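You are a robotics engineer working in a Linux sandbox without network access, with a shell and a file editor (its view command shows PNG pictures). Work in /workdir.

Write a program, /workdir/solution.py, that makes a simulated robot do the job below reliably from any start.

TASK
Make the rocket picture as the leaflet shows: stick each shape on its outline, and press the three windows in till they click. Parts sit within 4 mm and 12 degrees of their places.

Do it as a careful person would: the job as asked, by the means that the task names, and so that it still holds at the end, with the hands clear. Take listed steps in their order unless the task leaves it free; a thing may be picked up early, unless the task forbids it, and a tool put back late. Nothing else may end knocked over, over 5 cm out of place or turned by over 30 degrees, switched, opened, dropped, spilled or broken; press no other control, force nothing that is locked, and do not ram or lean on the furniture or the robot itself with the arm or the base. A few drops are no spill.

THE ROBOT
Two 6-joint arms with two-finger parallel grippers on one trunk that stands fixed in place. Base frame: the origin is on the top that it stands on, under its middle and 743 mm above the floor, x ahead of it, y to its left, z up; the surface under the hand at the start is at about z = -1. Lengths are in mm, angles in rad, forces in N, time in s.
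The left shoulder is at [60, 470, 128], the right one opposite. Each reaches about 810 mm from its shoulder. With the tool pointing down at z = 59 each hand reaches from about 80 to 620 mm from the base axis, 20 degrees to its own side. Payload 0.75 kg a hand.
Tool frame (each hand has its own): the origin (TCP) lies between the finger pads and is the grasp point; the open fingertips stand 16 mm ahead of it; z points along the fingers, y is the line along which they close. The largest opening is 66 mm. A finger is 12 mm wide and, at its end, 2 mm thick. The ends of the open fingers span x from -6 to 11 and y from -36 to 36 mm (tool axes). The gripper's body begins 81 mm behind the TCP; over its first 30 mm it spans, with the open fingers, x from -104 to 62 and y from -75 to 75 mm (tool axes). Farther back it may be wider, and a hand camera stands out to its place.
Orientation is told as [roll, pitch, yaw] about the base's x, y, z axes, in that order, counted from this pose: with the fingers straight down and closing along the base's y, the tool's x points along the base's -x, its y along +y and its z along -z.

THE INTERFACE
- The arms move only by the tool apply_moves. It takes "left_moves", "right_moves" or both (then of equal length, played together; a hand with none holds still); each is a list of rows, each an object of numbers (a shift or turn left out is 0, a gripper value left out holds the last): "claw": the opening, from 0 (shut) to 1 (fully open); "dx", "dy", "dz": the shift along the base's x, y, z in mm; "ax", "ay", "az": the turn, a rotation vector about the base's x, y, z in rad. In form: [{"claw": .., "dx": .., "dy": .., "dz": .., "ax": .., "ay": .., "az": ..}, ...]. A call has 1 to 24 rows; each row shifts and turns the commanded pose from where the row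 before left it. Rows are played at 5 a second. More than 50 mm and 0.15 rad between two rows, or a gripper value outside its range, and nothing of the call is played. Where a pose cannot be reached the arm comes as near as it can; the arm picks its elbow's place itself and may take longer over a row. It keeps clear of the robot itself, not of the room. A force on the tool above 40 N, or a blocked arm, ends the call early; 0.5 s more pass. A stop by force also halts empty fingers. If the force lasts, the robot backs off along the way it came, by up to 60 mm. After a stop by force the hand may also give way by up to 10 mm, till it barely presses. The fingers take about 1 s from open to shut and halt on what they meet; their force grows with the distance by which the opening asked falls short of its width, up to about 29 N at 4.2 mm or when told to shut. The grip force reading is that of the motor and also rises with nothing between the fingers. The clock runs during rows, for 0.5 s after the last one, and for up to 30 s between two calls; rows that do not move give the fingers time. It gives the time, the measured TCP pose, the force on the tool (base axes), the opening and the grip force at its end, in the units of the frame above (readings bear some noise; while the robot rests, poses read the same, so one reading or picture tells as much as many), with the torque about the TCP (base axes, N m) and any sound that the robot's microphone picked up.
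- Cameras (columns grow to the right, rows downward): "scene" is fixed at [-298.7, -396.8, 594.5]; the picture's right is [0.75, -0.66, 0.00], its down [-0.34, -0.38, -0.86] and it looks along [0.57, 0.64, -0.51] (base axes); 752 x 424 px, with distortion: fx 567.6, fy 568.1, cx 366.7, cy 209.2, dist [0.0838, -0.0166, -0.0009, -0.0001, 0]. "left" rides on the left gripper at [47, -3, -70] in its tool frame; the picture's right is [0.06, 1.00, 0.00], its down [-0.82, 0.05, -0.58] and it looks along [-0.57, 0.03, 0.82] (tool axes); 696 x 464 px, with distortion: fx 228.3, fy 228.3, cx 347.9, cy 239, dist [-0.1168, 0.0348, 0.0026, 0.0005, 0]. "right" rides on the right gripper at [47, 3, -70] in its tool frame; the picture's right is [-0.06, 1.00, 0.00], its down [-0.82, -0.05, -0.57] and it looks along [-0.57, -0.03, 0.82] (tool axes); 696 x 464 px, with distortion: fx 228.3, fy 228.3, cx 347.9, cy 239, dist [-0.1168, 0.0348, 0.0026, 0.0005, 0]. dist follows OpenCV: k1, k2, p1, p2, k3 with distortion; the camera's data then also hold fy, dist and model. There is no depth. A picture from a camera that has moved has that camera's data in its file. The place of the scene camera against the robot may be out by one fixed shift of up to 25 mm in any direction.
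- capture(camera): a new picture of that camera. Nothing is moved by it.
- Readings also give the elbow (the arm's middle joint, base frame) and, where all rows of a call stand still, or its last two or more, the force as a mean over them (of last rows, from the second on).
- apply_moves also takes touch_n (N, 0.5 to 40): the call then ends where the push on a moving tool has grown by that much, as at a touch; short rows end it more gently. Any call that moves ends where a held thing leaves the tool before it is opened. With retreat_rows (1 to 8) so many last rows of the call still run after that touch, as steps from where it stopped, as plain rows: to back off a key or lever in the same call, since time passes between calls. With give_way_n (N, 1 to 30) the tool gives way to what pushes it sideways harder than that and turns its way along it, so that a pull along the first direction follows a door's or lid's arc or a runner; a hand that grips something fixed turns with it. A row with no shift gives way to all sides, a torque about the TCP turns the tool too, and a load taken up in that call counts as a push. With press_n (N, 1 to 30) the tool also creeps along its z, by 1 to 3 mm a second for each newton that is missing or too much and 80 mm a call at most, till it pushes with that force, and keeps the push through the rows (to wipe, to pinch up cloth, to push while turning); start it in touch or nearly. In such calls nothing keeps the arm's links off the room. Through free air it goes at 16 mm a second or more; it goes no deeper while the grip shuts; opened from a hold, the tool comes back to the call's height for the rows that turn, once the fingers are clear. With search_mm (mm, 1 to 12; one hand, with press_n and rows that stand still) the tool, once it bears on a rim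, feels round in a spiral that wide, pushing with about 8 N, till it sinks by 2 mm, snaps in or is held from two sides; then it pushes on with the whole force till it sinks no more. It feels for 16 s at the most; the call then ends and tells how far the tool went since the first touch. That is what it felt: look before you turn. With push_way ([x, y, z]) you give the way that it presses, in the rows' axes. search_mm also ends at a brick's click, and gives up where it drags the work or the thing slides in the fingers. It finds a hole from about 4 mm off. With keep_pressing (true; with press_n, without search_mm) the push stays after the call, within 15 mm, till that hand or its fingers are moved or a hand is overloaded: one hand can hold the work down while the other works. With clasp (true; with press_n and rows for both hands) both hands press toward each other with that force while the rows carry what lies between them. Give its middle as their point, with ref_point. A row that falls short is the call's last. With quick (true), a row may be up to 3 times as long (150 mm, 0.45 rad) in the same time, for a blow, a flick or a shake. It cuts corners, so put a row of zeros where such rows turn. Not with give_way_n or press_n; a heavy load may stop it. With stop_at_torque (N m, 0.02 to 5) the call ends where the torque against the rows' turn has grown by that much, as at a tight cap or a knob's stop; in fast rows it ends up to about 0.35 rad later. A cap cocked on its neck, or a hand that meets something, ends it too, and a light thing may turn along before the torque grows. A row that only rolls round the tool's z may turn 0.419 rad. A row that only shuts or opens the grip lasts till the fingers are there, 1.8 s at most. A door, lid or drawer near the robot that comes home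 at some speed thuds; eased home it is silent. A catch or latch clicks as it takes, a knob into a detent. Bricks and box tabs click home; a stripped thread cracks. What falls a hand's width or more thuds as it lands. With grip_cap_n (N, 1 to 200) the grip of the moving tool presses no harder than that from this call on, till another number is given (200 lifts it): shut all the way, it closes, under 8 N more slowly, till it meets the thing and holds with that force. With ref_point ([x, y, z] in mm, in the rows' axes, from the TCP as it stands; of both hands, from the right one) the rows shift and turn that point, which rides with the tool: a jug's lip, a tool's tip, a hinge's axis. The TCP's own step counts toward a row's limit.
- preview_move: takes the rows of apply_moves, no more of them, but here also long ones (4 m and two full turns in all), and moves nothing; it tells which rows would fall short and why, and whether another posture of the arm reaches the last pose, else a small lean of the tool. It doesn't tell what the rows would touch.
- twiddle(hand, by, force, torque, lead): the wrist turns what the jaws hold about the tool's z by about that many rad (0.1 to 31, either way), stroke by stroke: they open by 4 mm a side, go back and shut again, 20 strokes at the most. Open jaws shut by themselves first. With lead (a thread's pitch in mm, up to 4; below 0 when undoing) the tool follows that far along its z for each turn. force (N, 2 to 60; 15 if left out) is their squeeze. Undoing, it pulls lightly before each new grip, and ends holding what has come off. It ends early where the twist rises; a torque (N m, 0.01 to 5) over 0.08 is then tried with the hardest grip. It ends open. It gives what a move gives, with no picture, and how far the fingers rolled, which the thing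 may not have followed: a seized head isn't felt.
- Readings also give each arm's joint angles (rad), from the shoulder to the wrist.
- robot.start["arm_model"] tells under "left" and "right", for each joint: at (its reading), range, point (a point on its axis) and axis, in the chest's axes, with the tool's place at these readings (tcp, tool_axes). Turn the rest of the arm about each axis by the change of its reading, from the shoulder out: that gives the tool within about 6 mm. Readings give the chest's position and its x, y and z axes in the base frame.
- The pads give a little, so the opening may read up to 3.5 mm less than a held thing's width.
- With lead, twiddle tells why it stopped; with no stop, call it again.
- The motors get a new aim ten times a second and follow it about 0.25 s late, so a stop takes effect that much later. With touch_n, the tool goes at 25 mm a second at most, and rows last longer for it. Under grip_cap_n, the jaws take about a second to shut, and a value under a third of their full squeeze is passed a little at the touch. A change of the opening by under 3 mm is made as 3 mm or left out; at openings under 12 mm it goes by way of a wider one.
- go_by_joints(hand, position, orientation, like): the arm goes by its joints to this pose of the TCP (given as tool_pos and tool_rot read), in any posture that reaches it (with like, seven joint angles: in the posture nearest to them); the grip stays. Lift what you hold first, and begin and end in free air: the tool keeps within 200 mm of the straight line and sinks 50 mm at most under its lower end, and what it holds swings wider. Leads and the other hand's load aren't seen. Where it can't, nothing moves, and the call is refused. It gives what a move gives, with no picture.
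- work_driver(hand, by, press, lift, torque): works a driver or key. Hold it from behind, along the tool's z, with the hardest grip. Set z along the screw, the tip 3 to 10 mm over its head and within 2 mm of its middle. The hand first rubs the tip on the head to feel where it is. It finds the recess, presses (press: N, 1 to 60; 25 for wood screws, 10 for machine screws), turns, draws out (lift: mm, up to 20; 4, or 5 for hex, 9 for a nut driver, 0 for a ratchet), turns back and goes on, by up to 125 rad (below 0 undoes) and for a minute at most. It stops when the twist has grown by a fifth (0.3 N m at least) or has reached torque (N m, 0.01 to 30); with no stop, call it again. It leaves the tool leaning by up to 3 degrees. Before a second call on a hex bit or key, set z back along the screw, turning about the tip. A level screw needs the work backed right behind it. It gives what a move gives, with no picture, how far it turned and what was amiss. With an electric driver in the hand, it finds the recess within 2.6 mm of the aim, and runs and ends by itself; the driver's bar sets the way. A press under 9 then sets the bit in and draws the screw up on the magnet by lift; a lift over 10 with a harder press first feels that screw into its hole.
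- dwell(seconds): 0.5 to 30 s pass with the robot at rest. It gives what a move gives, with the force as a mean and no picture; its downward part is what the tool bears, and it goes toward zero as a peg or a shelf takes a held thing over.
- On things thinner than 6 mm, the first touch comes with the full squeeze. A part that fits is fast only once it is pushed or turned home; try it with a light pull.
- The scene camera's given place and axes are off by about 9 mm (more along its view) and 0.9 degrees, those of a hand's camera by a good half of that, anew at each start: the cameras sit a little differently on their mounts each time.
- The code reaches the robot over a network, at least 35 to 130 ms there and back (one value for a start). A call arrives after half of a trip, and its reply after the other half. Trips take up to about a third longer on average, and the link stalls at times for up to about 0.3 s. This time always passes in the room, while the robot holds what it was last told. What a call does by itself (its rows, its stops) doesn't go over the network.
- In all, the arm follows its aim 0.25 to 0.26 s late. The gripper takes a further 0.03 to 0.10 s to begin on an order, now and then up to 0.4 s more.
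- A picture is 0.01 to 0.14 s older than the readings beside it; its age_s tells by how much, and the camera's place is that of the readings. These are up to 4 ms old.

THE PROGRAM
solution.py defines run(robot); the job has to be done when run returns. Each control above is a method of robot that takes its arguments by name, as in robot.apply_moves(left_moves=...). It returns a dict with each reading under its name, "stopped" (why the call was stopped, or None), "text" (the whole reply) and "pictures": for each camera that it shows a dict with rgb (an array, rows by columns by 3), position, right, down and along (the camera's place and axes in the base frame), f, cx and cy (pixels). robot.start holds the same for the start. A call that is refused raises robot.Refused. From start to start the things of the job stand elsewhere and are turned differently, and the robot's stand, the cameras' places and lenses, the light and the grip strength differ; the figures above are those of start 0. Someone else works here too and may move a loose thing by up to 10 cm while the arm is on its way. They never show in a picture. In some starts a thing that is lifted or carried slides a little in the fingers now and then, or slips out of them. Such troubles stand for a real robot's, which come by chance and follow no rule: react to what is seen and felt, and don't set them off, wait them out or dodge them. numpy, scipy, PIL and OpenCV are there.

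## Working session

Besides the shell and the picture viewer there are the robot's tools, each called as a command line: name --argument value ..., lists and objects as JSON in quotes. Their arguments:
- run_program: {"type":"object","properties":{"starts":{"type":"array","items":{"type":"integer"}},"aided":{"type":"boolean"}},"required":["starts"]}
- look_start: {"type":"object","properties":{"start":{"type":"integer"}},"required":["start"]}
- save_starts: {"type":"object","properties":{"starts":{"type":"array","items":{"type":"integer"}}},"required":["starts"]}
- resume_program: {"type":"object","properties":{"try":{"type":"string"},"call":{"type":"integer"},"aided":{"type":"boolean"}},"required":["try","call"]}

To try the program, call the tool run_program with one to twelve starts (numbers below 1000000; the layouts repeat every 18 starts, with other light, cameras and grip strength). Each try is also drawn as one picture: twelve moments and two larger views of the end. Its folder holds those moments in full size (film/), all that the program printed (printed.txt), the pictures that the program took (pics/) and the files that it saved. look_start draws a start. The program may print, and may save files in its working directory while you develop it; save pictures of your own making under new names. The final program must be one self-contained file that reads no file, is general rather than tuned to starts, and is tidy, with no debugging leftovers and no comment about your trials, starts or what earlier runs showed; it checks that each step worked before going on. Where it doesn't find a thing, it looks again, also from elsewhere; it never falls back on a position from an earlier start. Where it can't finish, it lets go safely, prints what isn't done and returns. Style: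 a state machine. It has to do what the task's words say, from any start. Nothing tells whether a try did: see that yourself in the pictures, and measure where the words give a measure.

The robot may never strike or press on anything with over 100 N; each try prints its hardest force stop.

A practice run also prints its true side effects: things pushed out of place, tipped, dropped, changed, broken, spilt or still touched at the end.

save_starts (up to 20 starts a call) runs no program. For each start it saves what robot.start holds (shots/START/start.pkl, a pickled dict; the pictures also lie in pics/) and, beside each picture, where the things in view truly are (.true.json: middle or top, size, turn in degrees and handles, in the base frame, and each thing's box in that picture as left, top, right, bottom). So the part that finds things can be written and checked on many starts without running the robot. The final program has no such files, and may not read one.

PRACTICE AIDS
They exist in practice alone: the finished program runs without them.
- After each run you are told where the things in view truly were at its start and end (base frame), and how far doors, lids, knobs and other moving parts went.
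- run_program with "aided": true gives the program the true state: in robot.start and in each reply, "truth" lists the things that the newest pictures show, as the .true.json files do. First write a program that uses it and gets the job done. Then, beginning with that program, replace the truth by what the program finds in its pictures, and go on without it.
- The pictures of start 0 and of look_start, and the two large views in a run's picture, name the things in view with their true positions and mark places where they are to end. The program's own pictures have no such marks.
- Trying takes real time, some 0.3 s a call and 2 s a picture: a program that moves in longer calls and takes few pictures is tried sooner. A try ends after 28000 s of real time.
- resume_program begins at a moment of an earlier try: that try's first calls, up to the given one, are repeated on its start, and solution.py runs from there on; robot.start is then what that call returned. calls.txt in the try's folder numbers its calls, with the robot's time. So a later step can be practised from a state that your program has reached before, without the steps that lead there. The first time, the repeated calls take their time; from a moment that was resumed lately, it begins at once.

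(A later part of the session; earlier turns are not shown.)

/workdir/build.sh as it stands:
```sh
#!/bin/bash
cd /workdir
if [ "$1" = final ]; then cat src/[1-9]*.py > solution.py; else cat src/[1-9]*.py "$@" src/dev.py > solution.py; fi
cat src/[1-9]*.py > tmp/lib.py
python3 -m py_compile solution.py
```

run_program --starts '[46,1007,1008,1001]' --aided true

```text
start 46: the program ran to its end; ended at 1035 s after 542 calls; force stops 0; side effects: none; picture: runs/032_start46/film.png
truly, at the start (base frame, mm): picture board middle [222.0, 104.0, -6.0], turned 87.0 degrees; rocket body middle [258.0, 414.0, -5.0], turned -100.0 degrees; nose cone middle [406.0, 6.0, -3.0], turned -71.0 degrees; flame shape middle [370.0, 346.0, -3.0], turned 114.0 degrees; flame shape middle [464.0, 296.0, -3.0], turned -41.0 degrees; flame shape middle [216.0, -53.0, -3.0], turned -46.0 degrees; flame shape middle [446.0, -110.0, -3.0], turned 55.0 degrees; star shape middle [311.0, -70.0, -3.0], turned 122.0 degrees; star shape middle [234.0, 271.0, -3.0], turned -21.0 degrees; star shape middle [81.0, -78.0, -5.0], turned -116.0 degrees; star shape middle [393.0, 279.0, -3.0], turned 155.0 degrees; window disc middle [368.0, -163.0, -2.0], turned 148.0 degrees; window disc middle [412.0, -175.0, -2.0], turned 176.0 degrees; window disc middle [405.0, 151.0, -2.0], turned -87.0 degrees; letter tile middle [223.0, -365.0, 17.0], turned -91.0 degrees; letter tile middle [308.0, -366.0, 17.0], turned -91.0 degrees
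truly, at the end (base frame, mm): picture board middle [221.0, 105.0, -6.0], turned 87.0 degrees; rocket body middle [273.0, 218.0, -1.0], turned -97.0 degrees; nose cone middle [408.0, 7.0, -3.0], turned -70.0 degrees; flame shape middle [304.0, 88.0, 1.0], turned 78.0 degrees; flame shape middle [307.0, 115.0, 1.0], turned 96.0 degrees; flame shape middle [302.0, 61.0, 1.0], turned 60.0 degrees; flame shape middle [307.0, 141.0, 1.0], turned 114.0 degrees; star shape middle [311.0, -70.0, -3.0], turned 122.0 degrees; star shape middle [162.0, -39.0, -4.0], turned -135.0 degrees; star shape middle [81.0, -78.0, -5.0], turned -116.0 degrees; star shape middle [393.0, 279.0, -3.0], turned 155.0 degrees; window disc middle [368.0, -163.0, -2.0], turned 148.0 degrees; window disc middle [412.0, -175.0, -2.0], turned 176.0 degrees; window disc middle [405.0, 151.0, -2.0], turned -87.0 degrees; letter tile middle [307.0, -428.0, 17.0], turned -91.0 degrees; letter tile middle [306.0, -490.0, 17.0], turned -91.0 degrees
Stopped in CARRY: forced drop
Stopped in CARRY: forced drop
Stopped in CARRY: forced drop
Stopped in CARRY: forced drop
Not done: body, window, window, window, nose, pink star, green star, blue star, gold star
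JUDGE 4/13 r127.6/4!! n285.2/37!! f1.3/0 f1.1/0 f1.2/0 f1.8/0 s149.9/35!! s85.9/6!! s126.0/13!! s180.3/4!! w291.0/4!! w321.6/4!! w161.2/4!!

start 1007: the program ran to its end; ended at 1253 s after 570 calls; force stops 0; side effects: none; picture: runs/032_start1007/film.png
truly, at the start (base frame, mm): picture board middle [336.0, 72.0, 3.0], turned -86.0 degrees; rocket body middle [307.0, 287.0, 6.0], turned 16.0 degrees; nose cone middle [454.0, -116.0, 6.0], turned 123.0 degrees; flame shape middle [179.0, 279.0, 6.0], turned -173.0 degrees; flame shape middle [396.0, 410.0, 6.0], turned 2.0 degrees; flame shape middle [289.0, -152.0, 6.0], turned 39.0 degrees; flame shape middle [128.0, -184.0, 5.0], turned 165.0 degrees; star shape middle [372.0, -89.0, 6.0], turned 163.0 degrees; star shape middle [312.0, 430.0, 5.0], turned -51.0 degrees; star shape middle [326.0, -237.0, 6.0], turned 31.0 degrees; star shape middle [205.0, 430.0, 5.0], turned 0.0 degrees; window disc middle [93.0, 57.0, 6.0], turned 123.0 degrees; window disc middle [134.0, 129.0, 6.0], turned -134.0 degrees; window disc middle [415.0, -198.0, 8.0], turned -21.0 degrees; letter tile middle [358.0, -330.0, 27.0], turned -86.0 degrees; letter tile middle [273.0, -337.0, 27.0], turned -86.0 degrees
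truly, at the end (base frame, mm): picture board middle [330.0, 74.0, 3.0], turned -86.0 degrees; rocket body middle [338.0, 74.0, 10.0], turned 94.0 degrees; nose cone middle [413.0, 86.0, 10.0], turned 34.0 degrees; flame shape middle [246.0, 80.0, 10.0], turned 84.0 degrees; flame shape middle [247.0, 108.0, 10.0], turned -113.0 degrees; flame shape middle [250.0, 29.0, 10.0], turned -60.0 degrees; flame shape middle [247.0, 56.0, 10.0], turned -77.0 degrees; star shape middle [424.0, 148.0, 10.0], turned -158.0 degrees; star shape middle [399.0, 9.0, 10.0], turned 129.0 degrees; star shape middle [335.0, 148.0, 10.0], turned -15.0 degrees; star shape middle [309.0, 3.0, 10.0], turned 57.0 degrees; window disc middle [338.0, 74.0, 18.0], turned 149.0 degrees; window disc middle [300.0, 71.0, 18.0], turned -101.0 degrees; window disc middle [376.0, 76.0, 18.0], turned 103.0 degrees; letter tile middle [367.0, -454.0, 27.0], turned -86.0 degrees; letter tile middle [283.0, -460.0, 27.0], turned -86.0 degrees
Stopped in CARRY: forced drop
Stopped in CARRY: forced drop
Stopped in CARRY: forced drop
Stopped in CARRY: forced drop
Stopped in CARRY: forced drop
Stopped in CARRY: forced drop
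Stopped in CARRY: forced drop
Stopped in CARRY: forced drop
JUDGE 12/13 r0.6/0 n2.1/0 f2.2/179!! f1.8/0 f1.3/1 f1.5/0 s1.1/0 s0.7/1 s3.0/1 s0.6/1 w0.6/15 w0.9/15 w1.2/15

start 1008: the program ran to its end; ended at 1354 s after 648 calls; force stops 0; side effects: none; picture: runs/032_start1008/film.png
truly, at the start (base frame, mm): picture board middle [360.0, 184.0, -2.0], turned -94.0 degrees; rocket body middle [367.0, 362.0, 1.0], turned -60.0 degrees; nose cone middle [455.0, -9.0, 1.0], turned -115.0 degrees; flame shape middle [189.0, 193.0, -1.0], turned 14.0 degrees; flame shape middle [265.0, 408.0, 1.0], turned -37.0 degrees; flame shape middle [193.0, -18.0, 1.0], turned 127.0 degrees; flame shape middle [90.0, 27.0, -1.0], turned -136.0 degrees; star shape middle [335.0, -48.0, 1.0], turned 81.0 degrees; star shape middle [458.0, 561.0, -1.0], turned -80.0 degrees; star shape middle [82.0, 127.0, -1.0], turned 25.0 degrees; star shape middle [486.0, 411.0, 1.0], turned 127.0 degrees; window disc middle [394.0, -105.0, 2.0], turned 16.0 degrees; window disc middle [339.0, -164.0, 1.0], turned 89.0 degrees; window disc middle [315.0, 45.0, 2.0], turned 25.0 degrees; letter tile middle [237.0, -211.0, 21.0], turned -94.0 degrees; letter tile middle [322.0, -217.0, 21.0], turned -94.0 degrees
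truly, at the end (base frame, mm): picture board middle [356.0, 195.0, -2.0], turned -93.0 degrees; rocket body middle [365.0, 195.0, 5.0], turned -94.0 degrees; nose cone middle [440.0, 184.0, 5.0], turned 147.0 degrees; flame shape middle [269.0, 186.0, 5.0], turned 96.0 degrees; flame shape middle [275.0, 242.0, 5.0], turned -121.0 degrees; flame shape middle [271.0, 214.0, 5.0], turned -102.0 degrees; flame shape middle [272.0, 161.0, 5.0], turned -67.0 degrees; star shape middle [461.0, 258.0, 5.0], turned -93.0 degrees; star shape middle [417.0, 122.0, 5.0], turned 122.0 degrees; star shape middle [372.0, 266.0, 5.0], turned -21.0 degrees; star shape middle [327.0, 127.0, 5.0], turned 123.0 degrees; window disc middle [403.0, 192.0, 12.0], turned -110.0 degrees; window disc middle [365.0, 195.0, 12.0], turned 85.0 degrees; window disc middle [327.0, 197.0, 12.0], turned 22.0 degrees; letter tile middle [313.0, -341.0, 21.0], turned -94.0 degrees; letter stand middle [303.0, -554.0, 33.0], turned -94.0 degrees
Stopped in CARRY: forced drop
Stopped in CARRY: forced drop
Stopped in CARRY: forced drop
Stopped in CARRY: forced drop
Stopped in CARRY: forced drop
Stopped in CARRY: forced drop
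Stopped in CARRY: forced drop
Stopped in CARRY: forced drop
JUDGE 12/13 r1.1/1 n2.8/0 f1.7/180!! f2.7/1 f1.5/0 f2.0/1 s1.8/0 s0.7/1 s0.3/0 s1.6/0 w1.2/14 w1.1/14 w1.1/14

start 1001: the program ran to its end; ended at 1218 s after 533 calls; force stops 0; side effects: none; picture: runs/032_start1001/film.png
truly, at the start (base frame, mm): picture board middle [329.0, 39.0, -2.0], turned -91.0 degrees; rocket body middle [344.0, 272.0, 1.0], turned -178.0 degrees; nose cone middle [368.0, -196.0, 1.0], turned -169.0 degrees; flame shape middle [237.0, 306.0, 1.0], turned -54.0 degrees; flame shape middle [447.0, 267.0, 1.0], turned -22.0 degrees; flame shape middle [115.0, -97.0, -1.0], turned -12.0 degrees; flame shape middle [141.0, 28.0, -1.0], turned -36.0 degrees; star shape middle [417.0, -110.0, 1.0], turned 118.0 degrees; star shape middle [25.0, 116.0, -1.0], turned 147.0 degrees; star shape middle [135.0, -172.0, -1.0], turned -124.0 degrees; star shape middle [276.0, 208.0, 1.0], turned -73.0 degrees; window disc middle [117.0, -31.0, 1.0], turned 131.0 degrees; window disc middle [122.0, 107.0, 1.0], turned 106.0 degrees; window disc middle [270.0, -104.0, 2.0], turned -119.0 degrees; leaflet middle [597.0, -2.0, 127.0], turned -91.0 degrees; letter tile middle [311.0, -364.0, 21.0], turned -91.0 degrees
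truly, at the end (base frame, mm): picture board middle [327.0, 40.0, -2.0], turned -91.0 degrees; rocket body middle [344.0, 272.0, 1.0], turned -178.0 degrees; nose cone middle [368.0, -196.0, 1.0], turned -169.0 degrees; flame shape middle [242.0, 57.0, 5.0], turned -98.0 degrees; flame shape middle [247.0, 80.0, 5.0], turned -117.0 degrees; flame shape middle [242.0, 27.0, 5.0], turned -82.0 degrees; flame shape middle [175.0, 37.0, 2.0], turned 163.0 degrees; star shape middle [417.0, -110.0, 1.0], turned 118.0 degrees; star shape middle [25.0, 116.0, -1.0], turned 147.0 degrees; star shape middle [135.0, -172.0, -1.0], turned -124.0 degrees; star shape middle [276.0, 208.0, 1.0], turned -73.0 degrees; window disc middle [117.0, -31.0, 1.0], turned 131.0 degrees; window disc middle [122.0, 107.0, 1.0], turned 106.0 degrees; window disc middle [270.0, -104.0, 2.0], turned -119.0 degrees; letter tile middle [309.0, -426.0, 21.0], turned -91.0 degrees; letter tile middle [308.0, -488.0, 21.0], turned -91.0 degrees
Stopped in CARRY: forced drop
Stopped in CARRY: forced drop
Not done: flame, body, window, window, window, nose, pink star, green star, blue star, gold star
JUDGE 3/13 r232.3/87!! n231.5/42!! f2.0/2 f2.3/1 f0.9/0 f67.7/115!! s84.4/7!! s312.6/22!! s219.8/33!! s117.9/18!! w193.7/3!! w187.2/3!! w147.0/4!!
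```

```bash
cd /workdir && ./build.sh && wc -l src/*.py && ls runs | tail -20
```

```text
  123 src/1_geometry.py
   69 src/2_kit.py
  440 src/3_vision.py
  205 src/4_arm.py
  144 src/5_scene.py
  214 src/6_plan.py
  495 src/7_job.py
   53 src/dev.py
   69 src/kin0.py
 1812 total
028_start20
028_start31
028_start33
028_start35
029_start37
029_start39
029_start40
029_start41
029_start42
029_start43
030_start40
030_start43
030_start44
030_start45
030_start46
030_start47
032_start1001
032_start1007
032_start1008
032_start46
```

```bash
cd /workdir && cat src/7_job.py
```

```text
# ----------------------------------------------------------------------------------------------- the job

TRIES_PER_STEP, MOST_SURVEYS, MOST_MISHAPS = 12, 4, 20
GRIP_FORCE, STICK_FORCE, CLICK_FORCE = 22, 10, 31
PLACE_TOLERANCE, TURN_TOLERANCE = 4.0, np.radians(12)
NEAT, PASSABLE = 0.6, 0.82  # Errors as shares of the tolerance: what is asked at first, and what may stay in the end.
SURE, LIKELY = 0.62, 0.5  # Shares of a part's edges that a picture shows where they belong.
BLOOM = 0.8  # Bright edges spread in a picture, so that a part looks this much nearer than it is.


class State(Enum):
    SURVEY = auto()
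    CHOOSE = auto()
    SEARCH = auto()
    LOOK_ROUND = auto()
    FIND_BOARD = auto()
    INSPECT = auto()
    PICK = auto()
    CARRY = auto()
    PUT_BACK = auto()
    LAY_DOWN = auto()
    STICK = auto()
    INSERT = auto()
    PRESS = auto()
    CHECK = auto()
    TICK_OFF = auto()
    RECOVER = auto()
    REVIEW = auto()
    WITHDRAW = auto()
    DONE = auto()


@dataclass(eq=False)
class Step:
    """One part to fit: a window's place is in the body's frame, any other in the board's."""
    kind: Kind
    place: np.ndarray
    tries: int = 0
    misses: int = 0
    part: Part = None


class Job:
    """The state machine. Each state is the method of its name and returns the next state."""

    def __init__(self, robot):
        self.robot = robot
        self.arms = [Arm(robot, "left"), Arm(robot, "right")]
        self.steps = [Step(*outline) for outline in OUTLINES]
        self.steps[5:5] = [Step(WINDOW, shift(0, y, BODY.height - SOCKET_DEPTH)) for y in SOCKETS]
        self.scene = self.planner = self.step = self.part = self.plan = self.held = None
        self.surveys = self.mishaps = 0
        self.after_laying = State.CHOOSE

    def run(self):
        state = State.SURVEY
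        while state is not State.DONE:
            dbg(state.name, self.step and self.step.kind.name)
            try:
                state = getattr(self, state.name.lower())()
            except (Blocked, self.robot.Refused) as reason:
                print(f"Stopped in {state.name}: {reason}")
                dbg("!! stopped", reason)
                self.mishaps += 1
                state = State.RECOVER if self.mishaps < MOST_MISHAPS + 6 else State.DONE
        if self.held is not None:
            with suppress(Blocked, self.robot.Refused):
                self.arm.set_fingers(FULL_OPENING)
        if self.wanted():
            print("Not done:", ", ".join(kind.name for kind in self.wanted()))

    def look(self, arm):
        arm.picture = Picture(self.robot.capture(camera=arm.side)["pictures"][arm.side], arm)
        return arm.picture

    def travel(self, arm, goal, opening=None):
        """Brings one hand to a pose above the table, once the other is out of its way."""
        for other in self.arms:
            if other is not arm and apart(other.pose(), other.home) > 20:
                self.arm = other
                other.follow(self.planner.route(other, other.home), 45, FULL_OPENING)
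        self.arm = arm
        if apart(arm.pose(), arm.home) < 20 and self.held is None:
            arm.anchor()
        cargo = [] if self.held is None else [carry(self.held, lifted(self.part.kind.outline))]
        try:
            arm.follow(self.planner.route(arm, goal, *cargo), 45, opening)
            dbg("  travel", step_between(arm.pose(), goal) * [1, 1, 1, 57, 57, 57])
            if norm(fingertips(arm.pose()) - fingertips(goal)) > 15:
                raise Blocked("the hand fell short")
        except Blocked:
            if self.held is None or arm.holds(self.part.kind):
                self.planner.shun(arm, goal)
            raise

    @staticmethod
    def table_views(arm, swing):
        return [swing @ shift(x, y * arm.sign, z) @ turn(y=pitch) @ DOWN
                for x, y, z, pitch in ((380, 330, 240, -0.15), (270, 230, 240, 0), (150, 170, 220, 0.3))]

    @staticmethod
    def board_views(arm, board):
        way = np.r_[board[:2, 3] - arm.shoulder[:2], 0]
        distance, bearing = norm(way), np.arctan2(way[1], way[0])
        for reach, height, yaw in ((470, 400, 0), (530, 330, bearing), (390, 350, bearing + 1.3 * arm.sign)):
            reach = min(reach, distance + 60)
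            lean = min(0.8 * np.arctan2(distance - reach, height), 0.5)
            yield (shift(*(arm.shoulder + way * reach / distance)[:2], height)
                   @ turn(*np.cross(way / distance, [0, 0, lean])) @ turn(z=yaw) @ shift(z=-arm.hand) @ DOWN)

    def tour(self, arm, views):
        self.arm, pictures = arm, []
        for view in views:
            arm.follow([arm.inverse(view)], opening=FULL_OPENING)
            pictures.append(self.look(arm))
        return pictures

    def wanted(self):
        return [step.kind for step in self.steps if step.part is None]

    def body(self):
        return next(part for part in self.scene.stuck if part.kind is BODY)

    def place_of(self, step):
        return self.scene.board @ (self.body().pose @ step.place if step.kind is WINDOW else step.place)

    def goal(self):
        """Where to aim the present part. Body and nose are set a little apart, to leave room for the fingers."""
        offset = 0.0
        if self.step.kind is BODY:
            offset = -0.8
        elif self.step.kind is NOSE:
            offset = np.clip(self.body().pose[1, 3] - BODY_PLACE[1, 3] + 1, 0, 2.2)
        return self.place_of(self.step) @ shift(y=offset)

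    def survey(self):
        """Looks over the table with each hand, calibrates the arms on the board, and finds the parts."""
        if self.surveys >= MOST_SURVEYS:
            return State.DONE
        swing = shift(-12 * self.surveys, 45 * np.sin(2 * self.surveys))
        self.surveys += 1
        for arm in self.arms:
            arm.anchor()
        self.arm = self.arms[1]
        self.arm.follow([self.arm.inverse(self.arm.home)])
        pictures, sightings = [], []

        def sight_board(new):
            for picture in new:
                picture.refresh()
                pictures.append(picture)
                fit = search_board(picture, 0)
                if fit.count > 90 and fit.share > 0.6:
                    sightings.append((picture, inv(picture.camera) @ fit.pose, fit.information))

        for arm in self.arms:
            first = self.tour(arm, self.table_views(arm, swing))
            mount, share = fit_mount(first)
            dbg("mount", share)
            if share < 0.5 and self.surveys < MOST_SURVEYS:
                return State.SURVEY
            arm.mount = mount
            arm.gains = grey_gains(first)
            sight_board(first)
            board = sightings[-1][0].camera @ sightings[-1][1] if sightings else shift(330, 0)
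            sight_board(self.tour(arm, [*self.board_views(arm, swing @ board), arm.home]))
        if any(sum(picture.arm is arm for picture, _, _ in sightings) < 2 for arm in self.arms):
            return State.SURVEY
        board, misfits = calibrate(self.arms, sightings)
        dbg("cal", misfits)
        if np.median(misfits) > 6:
            return State.SURVEY
        for picture in pictures:
            picture.refresh()
        self.scene = Scene(board, pictures, self.arms)
        self.planner = Planner(self.scene, self.arms)
        self.scene.take_stock(pictures, self.wanted())
        dbg_cal(self)
        return State.CHOOSE

    def choose(self):
        self.step = next((step for step in self.steps if step.part is None), None)
        if self.mishaps >= MOST_MISHAPS or self.step is not None and self.step.tries >= TRIES_PER_STEP:
            return State.WITHDRAW
        if self.step is None:
            return State.REVIEW
        self.step.tries += 1
        self.after_laying = State.CHOOSE
        self.arm.anchor()
        in_the_way = self.scene.lying_on(self.step.kind, self.goal())
        parts = in_the_way or [part for part in self.scene.loose if part.kind is self.step.kind]
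        if len(in_the_way) > 1 or any(part.kind is not self.step.kind for part in in_the_way):
            plans = {part: self.planner.put_aside(part) for part in parts}
        else:
            plans = {part: self.planner.plan(part, self.goal()) for part in parts}
        if cheapest(plans.values()).cost == np.inf:
            plans = {other: self.planner.put_aside(other) for part in parts for other in self.scene.neighbours(part)}
        dbg("  plans", [(round(float(plan.cost), 1), plan.final) for plan in plans.values()])
        if cheapest(plans.values()).cost == np.inf:
            return State.SEARCH
        self.part, self.plan = min(plans.items(), key=lambda item: item[1].cost)
        self.planner.note(self.plan)
        return State.INSPECT

    def search(self):
        pictures = []
        swing = shift(30 * np.sin(2 * self.step.tries), 60 * np.cos(2 * self.step.tries))
        for arm in self.arms:
            views = self.table_views(arm, swing)
            self.travel(arm, views[0], FULL_OPENING)
            pictures += self.tour(arm, [*views, *self.board_views(arm, swing @ self.scene.board), arm.home])
        self.scene.take_stock(pictures, self.wanted())
        return State.CHOOSE

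    def sight_part(self, arm, view):
        """Looks for the chosen part from a pose. Gives the picture if it shows the part."""
        self.travel(arm, view, FULL_OPENING)
        picture = self.look(arm)
        return picture if self.part in self.scene.update(picture, self.part.pose) else None

    def look_round(self):
        for height in (220, 330):
            if self.sight_part(*self.planner.overhead(self.part.pose, height)):
                self.part.pose[2, 3] = self.scene.ground(self.part.pose, self.part)
                return State.CHOOSE
        return State.SEARCH

    def inspect(self):
        part, plan, rays = self.part, self.plan, []
        hover, middle = HOVER @ plan.tool_at_source(), np.array([0, 0, part.kind.height / 2])
        for view in (self.planner.beside(plan.arm, hover, part), hover):
            picture = self.sight_part(plan.arm, view)
            if picture is None:
                return State.FIND_BOARD
            if apart(part.pose, plan.source) > 12:
                return State.CHOOSE
            rays.append((picture.camera[:3, 3], part.pose[:3, 3] + middle))
        point, miss = crossing(rays)
        dbg("  crossing", point - middle - part.pose[:3, 3], round(miss, 2), round(point[2] - middle[2] - self.scene.ground(part.pose, part), 1))
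        if miss > 1 or norm(point - rays[1][1]) > 10:
            return State.CHOOSE
        twist = wrapped(heading(part.pose) - heading(plan.source), 2 * np.pi / part.kind.symmetry)
        eye, by_size = rays[1]
        point = (point + by_size) / 2 + BLOOM * (by_size - eye) / (eye - by_size)[2]
        part.pose = plan.source = shift(*(point - middle)) @ turn(z=heading(plan.source) + twist)
        if abs(twist) > 0.3 or self.planner.cost(plan.arm, plan.tool_at_source(), part, PICK_MARGIN) == np.inf:
            return State.CHOOSE
        return State.PICK

    def pick(self):
        arm, kind = self.arm, self.part.kind
        opening = kind.grip_width + 2 * PICK_MARGIN
        arm.descend(self.plan.tool_at_source(), 1.3 if kind is NOSE else 2, opening)
        arm.set_fingers(0, grip_cap_n=GRIP_FORCE)
        dbg("  grip", arm.read("opening"), arm.read("finger_force"), round(slant(self.plan.grip @ DOWN), 1))
        if arm.holds(kind):
            self.held = inv(arm.pose()) @ self.plan.source @ self.plan.lean
            self.held[1, 3] = inv(self.plan.grip)[1, 3]
        else:
            arm.set_fingers(opening)
        arm.rise(HOVER[2, 3])
        return State.CHOOSE if self.held is None else State.CARRY

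    def sight_held(self, picture):
        """Finds how the part lies between the fingers, where it may have slid."""
        def attempts(slides, spread):
            return [fit_part(picture, self.part.kind, picture.tool @ shift(x, 0, z) @ self.held, spread, (6, 4, 3, 2, 2),
                             shaded=True) for x, z in slides]

        fit = max(attempts([(0, 0), (2.5, 0), (-2.5, 0)], [2, 2, 0.2, 0.015, 0.015, 0.1]), key=Fit.merit)
        if fit.share < 0.65:
            loose = attempts([(x, z) for x in (-7, -3.5, 0, 3.5, 7) for z in (0, 3)], [3, 3, 2, 0.1, 0.1, 0.2])
            dbg("  loose fit", round(fit.share, 2), max(each.share for each in loose))
            fit = max([fit] + loose, key=lambda each: each.share + 0.12 * (each is fit))
        dbg("  held", vector_of(inv(picture.tool @ self.held) @ fit.pose) * [1, 1, 1, 57, 57, 57], fit.count, round(fit.share, 2), picture.opening)
        if fit.share > LIKELY:
            self.held = inv(picture.tool) @ fit.pose
        return fit.share > LIKELY

    def sight_board(self, picture, guess=None):
        """Corrects the board's pose, most exactly under the hand."""
        guess = self.scene.board if guess is None else guess
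        pivot = shift(*carry(inv(guess), picture.tool[:3, 3])[:2])
        others = [(kind, guess @ inv(self.scene.board) @ pose) for kind, pose in self.scene.fitted()]
        others += [(part.kind, picture.tool @ self.held if part is self.part and self.held is not None else part.pose)
                   for part in self.scene.loose]
        for reaches in ((9, 6, 4, 2, 2), (24, 16, 10, 6, 4, 2, 2)):
            fit = fit_pose(picture, lambda pose: board_marks(picture, pose), guess,
                           [reaches[0] / 2, reaches[0] / 2, 2, 0.004, 0.004, reaches[0] / 400], reaches, pivot, others)
            dbg("  board", vector_of(inv(self.scene.board @ pivot) @ fit.pose @ pivot) * [1, 1, 1, 57, 57, 57], fit.count, round(fit.share, 2))
            if fit.share > 0.7 and fit.count > 25:
                self.scene.board = levelled(fit.pose @ pivot) @ inv(pivot)
                return True
        return False

    def find_board(self):
        """Where something is not as expected, first makes sure of the board, which may have been moved."""
        for height in (300, 360):
            picture = self.look_down_on(self.scene.board, height)
            board = self.scene.board
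            guess, _ = match_shape(picture, SLAB, board[:2, 3], board[2, 3] - SLAB.height, 120)
            guess = max((guess @ twin @ shift(z=SLAB.height) for twin in SLAB.twins), key=lambda pose: pose[0, :2] @ board[0, :2])
            if self.sight_board(picture) or self.sight_board(picture, guess):
                break
        return State.LOOK_ROUND if self.part in self.scene.loose else State.CHOOSE

    def sight_body(self, picture):
        """Corrects the pose of the body, most exactly at the hole that the window has to meet."""
        body, place = self.body(), self.step.place
        others = [(kind, pose) for kind, pose in self.scene.parts(self.part) if kind is not BODY]
        for size, reaches in ((1, (4, 3, 2, 2)), (4, (12, 8, 4, 2, 2))):
            fit = fit_part(picture, BODY, self.scene.board @ body.pose, [size, size, 0.2, 0.004, 0.004, size / 100],
                           reaches, others + [(WINDOW, picture.tool @ self.held)], shaded=True)
            dbg("  body", vector_of(inv(self.scene.board @ body.pose) @ fit.pose) * [1, 1, 1, 57, 57, 57], fit.count, round(fit.share, 2))
            if fit.share > SURE:
                body.pose = inv(self.scene.board) @ levelled(fit.pose @ place) @ inv(place)
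                return

    def put_back(self):
        self.plan = self.planner.put_back(self.part, self.plan)
        self.planner.note(self.plan)
        self.travel(self.arm, HOVER @ self.plan.tool_at_goal())
        return State.LAY_DOWN

    def carry(self):
        twin = inv(self.goal()) @ self.plan.goal
        self.travel(self.arm, shift(z=28) @ self.plan.tool_at_goal())
        if not self.arm.holds(self.part.kind):
            return State.RECOVER
        picture = self.look(self.arm)
        seen = self.sight_held(picture)
        if not self.plan.final:
            return State.LAY_DOWN
        if not self.sight_board(picture):
            self.after_laying = State.FIND_BOARD
            return State.PUT_BACK
        if not seen:
            return State.PUT_BACK
        if self.part.kind is WINDOW:
            self.sight_body(picture)
        self.plan.goal = self.goal() @ twin
        return State.INSERT if self.part.kind is WINDOW else State.STICK

    def let_go(self):
        arm = self.arm
        arm.lower(0, 0)
        self.part.pose = levelled(arm.pose() @ self.held)
        self.held = None
        arm.set_fingers(self.part.kind.grip_width + 2 * RELEASE_MARGIN)
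        arm.rise(HOVER[2, 3])

    def lay_down(self):
        tool = self.plan.goal @ inv(self.held)
        self.arm.descend(shift(z=4) @ tool, 4)
        self.arm.touch_down(tool)
        self.let_go()
        self.part.pose[2, 3] = self.scene.ground(self.part.pose, self.part)
        return self.after_laying

    def stick(self):
        arm, tool = self.arm, self.plan.goal @ inv(self.held)
        self.after_laying = State.SEARCH
        approach = self.scene.board[:3, :3] @ ((0, 3, 3) if self.part.kind is NOSE else (0, 0, 4.5))
        arm.descend(shift(*approach) @ tool, 3)
        arm.line_up(tool, 0.7)
        arm.touch_down(tool)
        if fingertips(arm.pose())[2] > fingertips(tool)[2] + 5:
            raise Blocked("something lies on the outline")
        for force in (STICK_FORCE, 1.6 * STICK_FORCE):
            arm.lower(0, force)
            if arm.bearing() > 0.8 * STICK_FORCE:
                break
        dbg("  landed", fingertips(arm.pose()) - fingertips(tool))
        self.let_go()
        return State.CHECK

    def insert(self):
        arm, tool = self.arm, self.plan.goal @ inv(self.held)
        arm.descend(shift(z=SOCKET_DEPTH + 3) @ tool, 2.5)
        arm.line_up(shift(z=SOCKET_DEPTH) @ tool, 0.3)
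        for each in self.arms:
            each.sounds.clear()
        arm.touch_down(tool)
        dbg("  landed", fingertips(arm.pose()) - fingertips(tool))
        self.let_go()
        return State.CHECK

    def sight_placed(self, picture, step, guess, least_share):
        """Finds a step's part near its place. Gives its pose, and its error as a share of the tolerance."""
        kind, place = step.kind, self.place_of(step)
        others = [each for each in self.scene.fitted() if each[0] is WINDOW]

        def best_fit(guesses):
            return max((fit_part(picture, kind, pose, [3, 3, 0.3, 0.01, 0.01, 0.1], (6, 4, 2, 2), others, shaded, 0.5)
                        for pose in guesses for shaded in (False, True)), key=lambda each: each.count)

        fit = best_fit([place, shift(z=place[2, 3] - guess[2, 3]) @ guess])
        if fit.share < SURE:
            fit = best_fit([fit.pose] + [place @ shift(*way) for way in ring([6], 6)])
        if fit.share < SURE:
            fit = fit_tilted(picture, kind, fit, others)
        error = inv(place @ shift(z=kind.height)) @ fit.pose @ shift(z=kind.height)
        twist = abs(wrapped(heading(error), 2 * np.pi / kind.symmetry)) * (kind is not WINDOW)
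        distance = norm(error[:3, 3]) + twist * max(SOCKETS) * (kind is BODY)
        dbg("  placed", error[:3, 3], round(np.degrees(twist), 1), fit.count, round(fit.share, 2), round(slant(fit.pose), 2), kind.name)
        if fit.share < least_share:
            return guess, np.inf
        return levelled(fit.pose), max(distance / PLACE_TOLERANCE, max(twist, slant(error)) / TURN_TOLERANCE)

    def look_down_on(self, place, height):
        self.travel(*self.planner.overhead(place, height), FULL_OPENING)
        return self.look(self.arm)

    def check(self):
        """Looks whether the part lies on its place; if not, it is taken up again."""
        self.arm.set_fingers(FULL_OPENING)
        for height, least_share in ((None, SURE), (170, LIKELY)):
            picture = self.look_down_on(self.goal(), height) if height else self.look(self.arm)
            board_seen = self.sight_board(picture)
            self.part.pose, error = self.sight_placed(picture, self.step, self.part.pose, least_share)
            if board_seen and error < np.inf:
                break
        else:
            return State.FIND_BOARD
        if error > np.interp(self.step.misses, (0, 4), (NEAT, PASSABLE)):
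            self.step.misses += 1
            return State.CHOOSE
        return State.PRESS if self.part.kind is WINDOW else State.TICK_OFF

    def clicked(self):
        return any(word in sound for arm in self.arms for sound in arm.sounds for word in ("snap", "click"))

    def press(self):
        arm, tool = self.planner.pressing(self.goal() @ shift(z=WINDOW.height))
        self.travel(arm, shift(z=30) @ tool, 0)
        arm.descend(shift(z=5) @ tool, 3)
        arm.line_up(tool, 1.5)
        arm.touch_down(tool)
        for force in range(12, 55, 6):
            if self.clicked() or arm.bearing() > CLICK_FORCE:
                break
            arm.lower(0, force)
        arm.lower(0, 0)
        arm.rise(30)
        return State.TICK_OFF if self.clicked() else State.CHOOSE

    def tick_off(self):
        self.scene.loose.remove(self.part)
        self.step.part = Part(self.part.kind, inv(self.scene.board) @ self.part.pose)
        if self.part.kind is WINDOW:
            self.scene.windows.append(self.step.place)
        else:
            self.scene.stuck.append(self.step.part)
        self.planner.tried.clear()
        return State.CHOOSE

    def recover(self):
        arm = self.arm
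        arm.rise(20)
        arm.anchor()
        if self.scene is None:
            return State.SURVEY
        if self.held is None:
            return State.CHOOSE
        if arm.read("opening") > 5:
            return State.PUT_BACK
        self.part.pose = levelled(arm.pose() @ self.held)
        self.part.pose[2, 3] = self.scene.ground(self.part.pose, self.part)
        self.held = None
        return State.FIND_BOARD

    def review(self):
        """Looks straight down on each shape of the finished picture. One that has shifted is done again."""
        for step in [step for step in self.steps if step.kind is not WINDOW]:
            picture = self.look_down_on(self.place_of(step), 180)
            if not self.sight_board(picture):
                self.mishaps += 1
                return State.FIND_BOARD
            pose, error = self.sight_placed(picture, step, self.scene.board @ step.part.pose, LIKELY)
            step.part.pose = inv(self.scene.board) @ pose
            if error > PASSABLE:
                self.scene.stuck.remove(step.part)
                self.scene.loose.append(Part(step.kind, pose))
                step.part = None
                return State.CHOOSE
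        return State.WITHDRAW

    def withdraw(self):
        self.travel(self.arm, self.arm.home, FULL_OPENING)
        return State.DONE


def run(robot):
    Job(robot).run()
```

```bash
cd /workdir && cat src/2_kit.py src/5_scene.py
```

```text
# ----------------------------------------------------------------------------------------------- the kit

@dataclass(eq=False)
class Kind:
    """A sort of part: a prism that is gripped along its x axis."""
    name: str
    outline: np.ndarray
    symmetry: int
    hues: tuple = None
    height: float = 10.0
    grip_points: tuple = ((0, 0, 3),)
    grip_width: float = 0.0
    bevel: float = -0.08

    @property
    def radius(self):
        return norm(self.outline, axis=1).max()

    @property
    def area(self):
        return cv2.contourArea(self.outline.astype(np.float32))

    @property
    def twins(self):
        """The turns that leave the part as it is."""
        return [turn(z=2 * np.pi * k / self.symmetry) for k in range(self.symmetry)]

    @property
    def tint(self):
        """Weights of red, green and blue that tell the part from what it lies on."""
        if self.hues is None:
            return np.array([1.3, -1.6, 1.3])
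        return 0.8 * np.cos(np.radians(np.mean(self.hues) - np.array([0, 120, 240])))

    def looks_like(self, other):
        return bool(self.hues and other.hues) and self.hues[0] < other.hues[1] and other.hues[0] < self.hues[1]


RED_HUES = (-5, 28)
STAR_SKEW = 0.163


def star_kind(colour, hues):
    """A star is held across two points, with one finger flat on a side. Its frame is turned to that side."""
    return Kind(f"{colour} star", ring([19, 9.6], 10, STAR_SKEW), 5, hues, grip_points=((2.5, -12.8, 3),), grip_width=22)


FLAME = Kind("flame", np.array([[-6.5, 26], [-6.5, -4.8], [0, -27.3], [6.5, -4.8], [6.5, 26]]), 1, RED_HUES,
             grip_points=((0, 2, 3), (0, 10, 4)), grip_width=13)
BODY = Kind("body", rectangle(54, 120), 2, (47, 75), grip_points=((0, 0, 3), (0, 20, 3), (0, -20, 3)), grip_width=54)
WINDOW = Kind("window", ring([12], 24), 12, height=13, grip_points=((0, 0, 6),), grip_width=24, bevel=0.12)
NOSE = Kind("nose", ring([31], 3), 3, RED_HUES, grip_points=((0, -13.5, 4),), grip_width=53.7)
STARS = {star_kind("pink", (310, 357)): (70, -24), star_kind("green", (95, 170)): (-70, 12),
         star_kind("blue", (190, 221)): (68, 66), star_kind("gold", (33, 56)): (-68, 98)}
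KINDS = [FLAME, BODY, WINDOW, NOSE, *STARS]

BOARD = rectangle(200, 270)
BOARD_THICKNESS = 4.0
MAT_THICKNESS = 1.6
SLAB = Kind("board", BOARD, 2, height=BOARD_THICKNESS)
BODY_PLACE = shift(y=8)
OUTLINES = ([(FLAME, shift(x, -59) @ turn(z=np.radians(angle)) @ shift(y=-26))
             for x, angle in ((-9.5, -9), (9.5, 9), (-28.5, -27), (28.5, 27))]
            + [(BODY, BODY_PLACE), (NOSE, shift(y=85.5))]
            + [(kind, shift(*place) @ turn(z=-STAR_SKEW)) for kind, place in STARS.items()])
SOCKETS = (-38.0, 0.0, 38.0)
SOCKET_DEPTH = 3.0


# ------------------------------------------------------------------------------------------------- scene

LEAFLET_GAP, LEAFLET_LEAN, LEAFLET_HEIGHT = 10.0, 0.46, 275.0
TRAY_HEIGHT, TILE_HEIGHT, TILE_INSET = 12.0, 52.0, 8.0


@dataclass(eq=False)
class Part:
    kind: Kind
    pose: np.ndarray
    score: float = 0.0


class Scene:
    """What is on the table: the board, the parts, and the things to keep clear of."""

    def __init__(self, board, pictures, arms):
        self.board = board
        self.floor = board[2, 3] - BOARD_THICKNESS - MAT_THICKNESS / 2
        self.loose, self.stuck, self.windows = [], [], []
        grid = table_grid(self.floor, 3)
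        plans = [picture.from_above(grid) for picture in pictures]
        off_board = (abs(carry(inv(board), grid.points)[..., :2]) > BOARD.max(0)).any(2)

        def patches(hues, width):
            votes = sum(np.where(coloured(rgb, hues, 0.2), 1, -1) * shown for rgb, shown in plans) * off_board
            mask = cv2.morphologyEx((votes > 0).astype(np.uint8), cv2.MORPH_CLOSE, np.ones((5, 5)))
            cv2.fillPoly(mask, cv2.findContours(mask, cv2.RETR_EXTERNAL, cv2.CHAIN_APPROX_SIMPLE)[0], 1)
            mask = cv2.morphologyEx(mask, cv2.MORPH_OPEN, np.ones((width, width)))
            return [grid.place(cv2.convexHull(contour)[:, 0])
                    for contour in cv2.findContours(mask, cv2.RETR_EXTERNAL, cv2.CHAIN_APPROX_SIMPLE)[0]]

        mat = np.vstack(patches(MAT_HUES, 7) or [carry(board, lifted(BOARD))[:, :2]])
        self.mat = cv2.boxPoints(cv2.minAreaRect(mat.astype(np.float32))).astype(float)
        sides = np.roll(self.mat, 1, 0) - self.mat
        self.ahead = max(sides / norm(sides, axis=1, keepdims=True), key=lambda way: way[0])
        self.blocks = [(ring([54], 16), 0, 68), (ring([37], 16), 0, 105)]
        for arm in arms:
            self.blocks += [(ring([88], 16) + arm.shoulder[:2], 0, 180),
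                            (ring([101], 16) + arm.shoulder[:2] + [8, 0], 0, 94),
                            (rectangle(400, 220) + arm.shoulder[:2] - [95, 0], 0, 14)]
        for tray in patches(WOOD_HUES, 23):
            self.blocks += [(tray, 0, TRAY_HEIGHT), (tray, TILE_INSET, TILE_HEIGHT)]

    def clearance(self, points):
        """How far each point is from the robot's mast and feet, the tray, and the leaflets behind the mat."""
        height = points[:, 2] - self.floor
        before = (self.mat @ self.ahead).max() + LEAFLET_GAP - points[:, :2] @ self.ahead
        gaps = [np.maximum(before * np.cos(LEAFLET_LEAN) + height * np.sin(LEAFLET_LEAN), height - LEAFLET_HEIGHT),
                np.hypot(points[:, 0] + 0.3 * (height - 70), points[:, 1]) - 27]
        gaps += [np.maximum(polygon_distance(polygon, points) + inset, height - top)
                 for polygon, inset, top in self.blocks]
        return np.min(gaps, 0)

    def fitted(self):
        """The kind and pose of each part of the picture so far: the shapes on the board, the windows in the body."""
        shapes = [(part.kind, self.board @ part.pose) for part in self.stuck]
        return shapes + [(WINDOW, pose @ place) for kind, pose in shapes if kind is BODY for place in self.windows]

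    def parts(self, without=None):
        """The kind and pose of each part, fitted or loose."""
        return self.fitted() + [(part.kind, part.pose) for part in self.loose if part is not without]

    def room(self, points, without):
        """The least level gap between these points and the board or the parts that reach up to them."""
        gap = 50.0
        for kind, pose in self.parts(without) + [(SLAB, self.board @ shift(z=-BOARD_THICKNESS))]:
            local = carry(inv(pose), points)
            near = (local[:, 2] < kind.height + 0.5) & (norm(local[:, :2], axis=1) < kind.radius + gap)
            if near.any():
                gap = min(gap, polygon_distance(kind.outline, local[near]).min())
        return gap

    def sightings(self, picture, grid, z, kinds):
        """The loose parts that a picture shows at about this height."""
        return [Part(kind, pose, score) for kind, pose, score in find_parts(picture, grid, z, kinds, self.fitted())
                if self.clearance(pose[None, :3, 3] + [0, 0, 20])[0] > 2]

    def update(self, picture, place):
        """Takes over the poses of the loose parts that a picture shows round a place. Gives those parts."""
        grid = grid_round(place[:2, 3], 150, place[2, 3] + WINDOW.height, 1.5)
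        seen = self.sightings(picture, grid, place[2, 3], {part.kind for part in self.loose})
        pairs = [(part, new) for part in self.loose for new in seen if part.kind is new.kind
                 and apart(part.pose, new.pose) < (200 if new.score > 0.62 else 20)]
        matched = []
        for part, new in sorted(pairs, key=lambda pair: apart(pair[0].pose, pair[1].pose)):
            if part not in matched and all(apart(new.pose, other.pose) > 12 for other in matched):
                dbg("  seen", part.kind.name, vector_of(inv(part.pose) @ new.pose) * [1, 1, 1, 57, 57, 57], round(new.score, 2))
                part.pose = levelled(new.pose)
                matched.append(part)
        return matched

    def take_stock(self, pictures, wanted):
        """Finds the loose parts anew: of each kind as many as are wanted, those on which most pictures agree."""
        grid = table_grid(self.floor + WINDOW.height, 2)
        seen = [part for picture in pictures for part in self.sightings(picture, grid, self.floor, set(wanted))]
        merged = []
        for part in sorted(seen, key=lambda each: -each.score):
            same = next((other for other in merged if apart(other.pose, part.pose) < 20), None)
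            if same is None:
                merged.append(Part(part.kind, part.pose, part.score ** 4))
            elif same.kind is part.kind:
                same.score += part.score ** 4
        merged.sort(key=lambda part: -part.score)
        self.loose = [part for kind in KINDS
                      for part in [each for each in merged if each.kind is kind][:wanted.count(kind)]]
        for part in self.loose:
            part.pose = shift(*part.pose[:2, 3], self.ground(part.pose, part)) @ turn(z=heading(part.pose))

    def ground(self, pose, without=None):
        """The height of what lies under this place: a stuck part, the body, the board, the mat or the table."""
        place = pose[None, :3, 3]
        for kind, other in self.fitted() + [each for each in self.parts(without) if each[0] is BODY]:
            if polygon_distance(kind.outline, carry(inv(other), place))[0] < 0:
                return other[2, 3] + kind.height
        if polygon_distance(BOARD, carry(inv(self.board), place))[0] < 0:
            return self.board[2, 3]
        return self.floor - MAT_THICKNESS / 2 * np.clip(polygon_distance(self.mat, place)[0] / 10 - 1, -1, 1)

    def lying_on(self, kind, pose):
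        """The loose parts that lie where a part of this kind is to go."""
        spots = carry(pose, lifted(np.vstack([along_polygon(kind.outline * size, 4)[0] for size in (0.3, 0.65, 1)])))
        return [part for part in self.loose if self.ground(part.pose, part) > self.board[2, 3] - 1
                and polygon_distance(part.kind.outline, carry(inv(part.pose), spots)).min() < 3]

    def neighbours(self, part):
        """The loose parts that lie so near to this one that they may be in the fingers' way."""
        rim = carry(part.pose, lifted(along_polygon(part.kind.outline, 4)[0]))
        return [other for other in self.loose if other is not part
                and polygon_distance(other.kind.outline, carry(inv(other.pose), rim)).min() < 12]

    def free_spots(self, part):
        """Level places with room for a part and the fingers round it."""
        spots = []
        for x in range(120, 461, 20):
            for y in range(-300, 301, 20):
                point = np.array([[x, y, self.floor]])
                gap = min(self.room(point, part), self.clearance(point)[0],
                          abs(polygon_distance(self.mat, point)[0]) + 20)
                if gap > min(part.kind.radius, 32) + 12:
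                    spots.append(shift(x, y, self.ground(shift(x, y))))
        return spots
```

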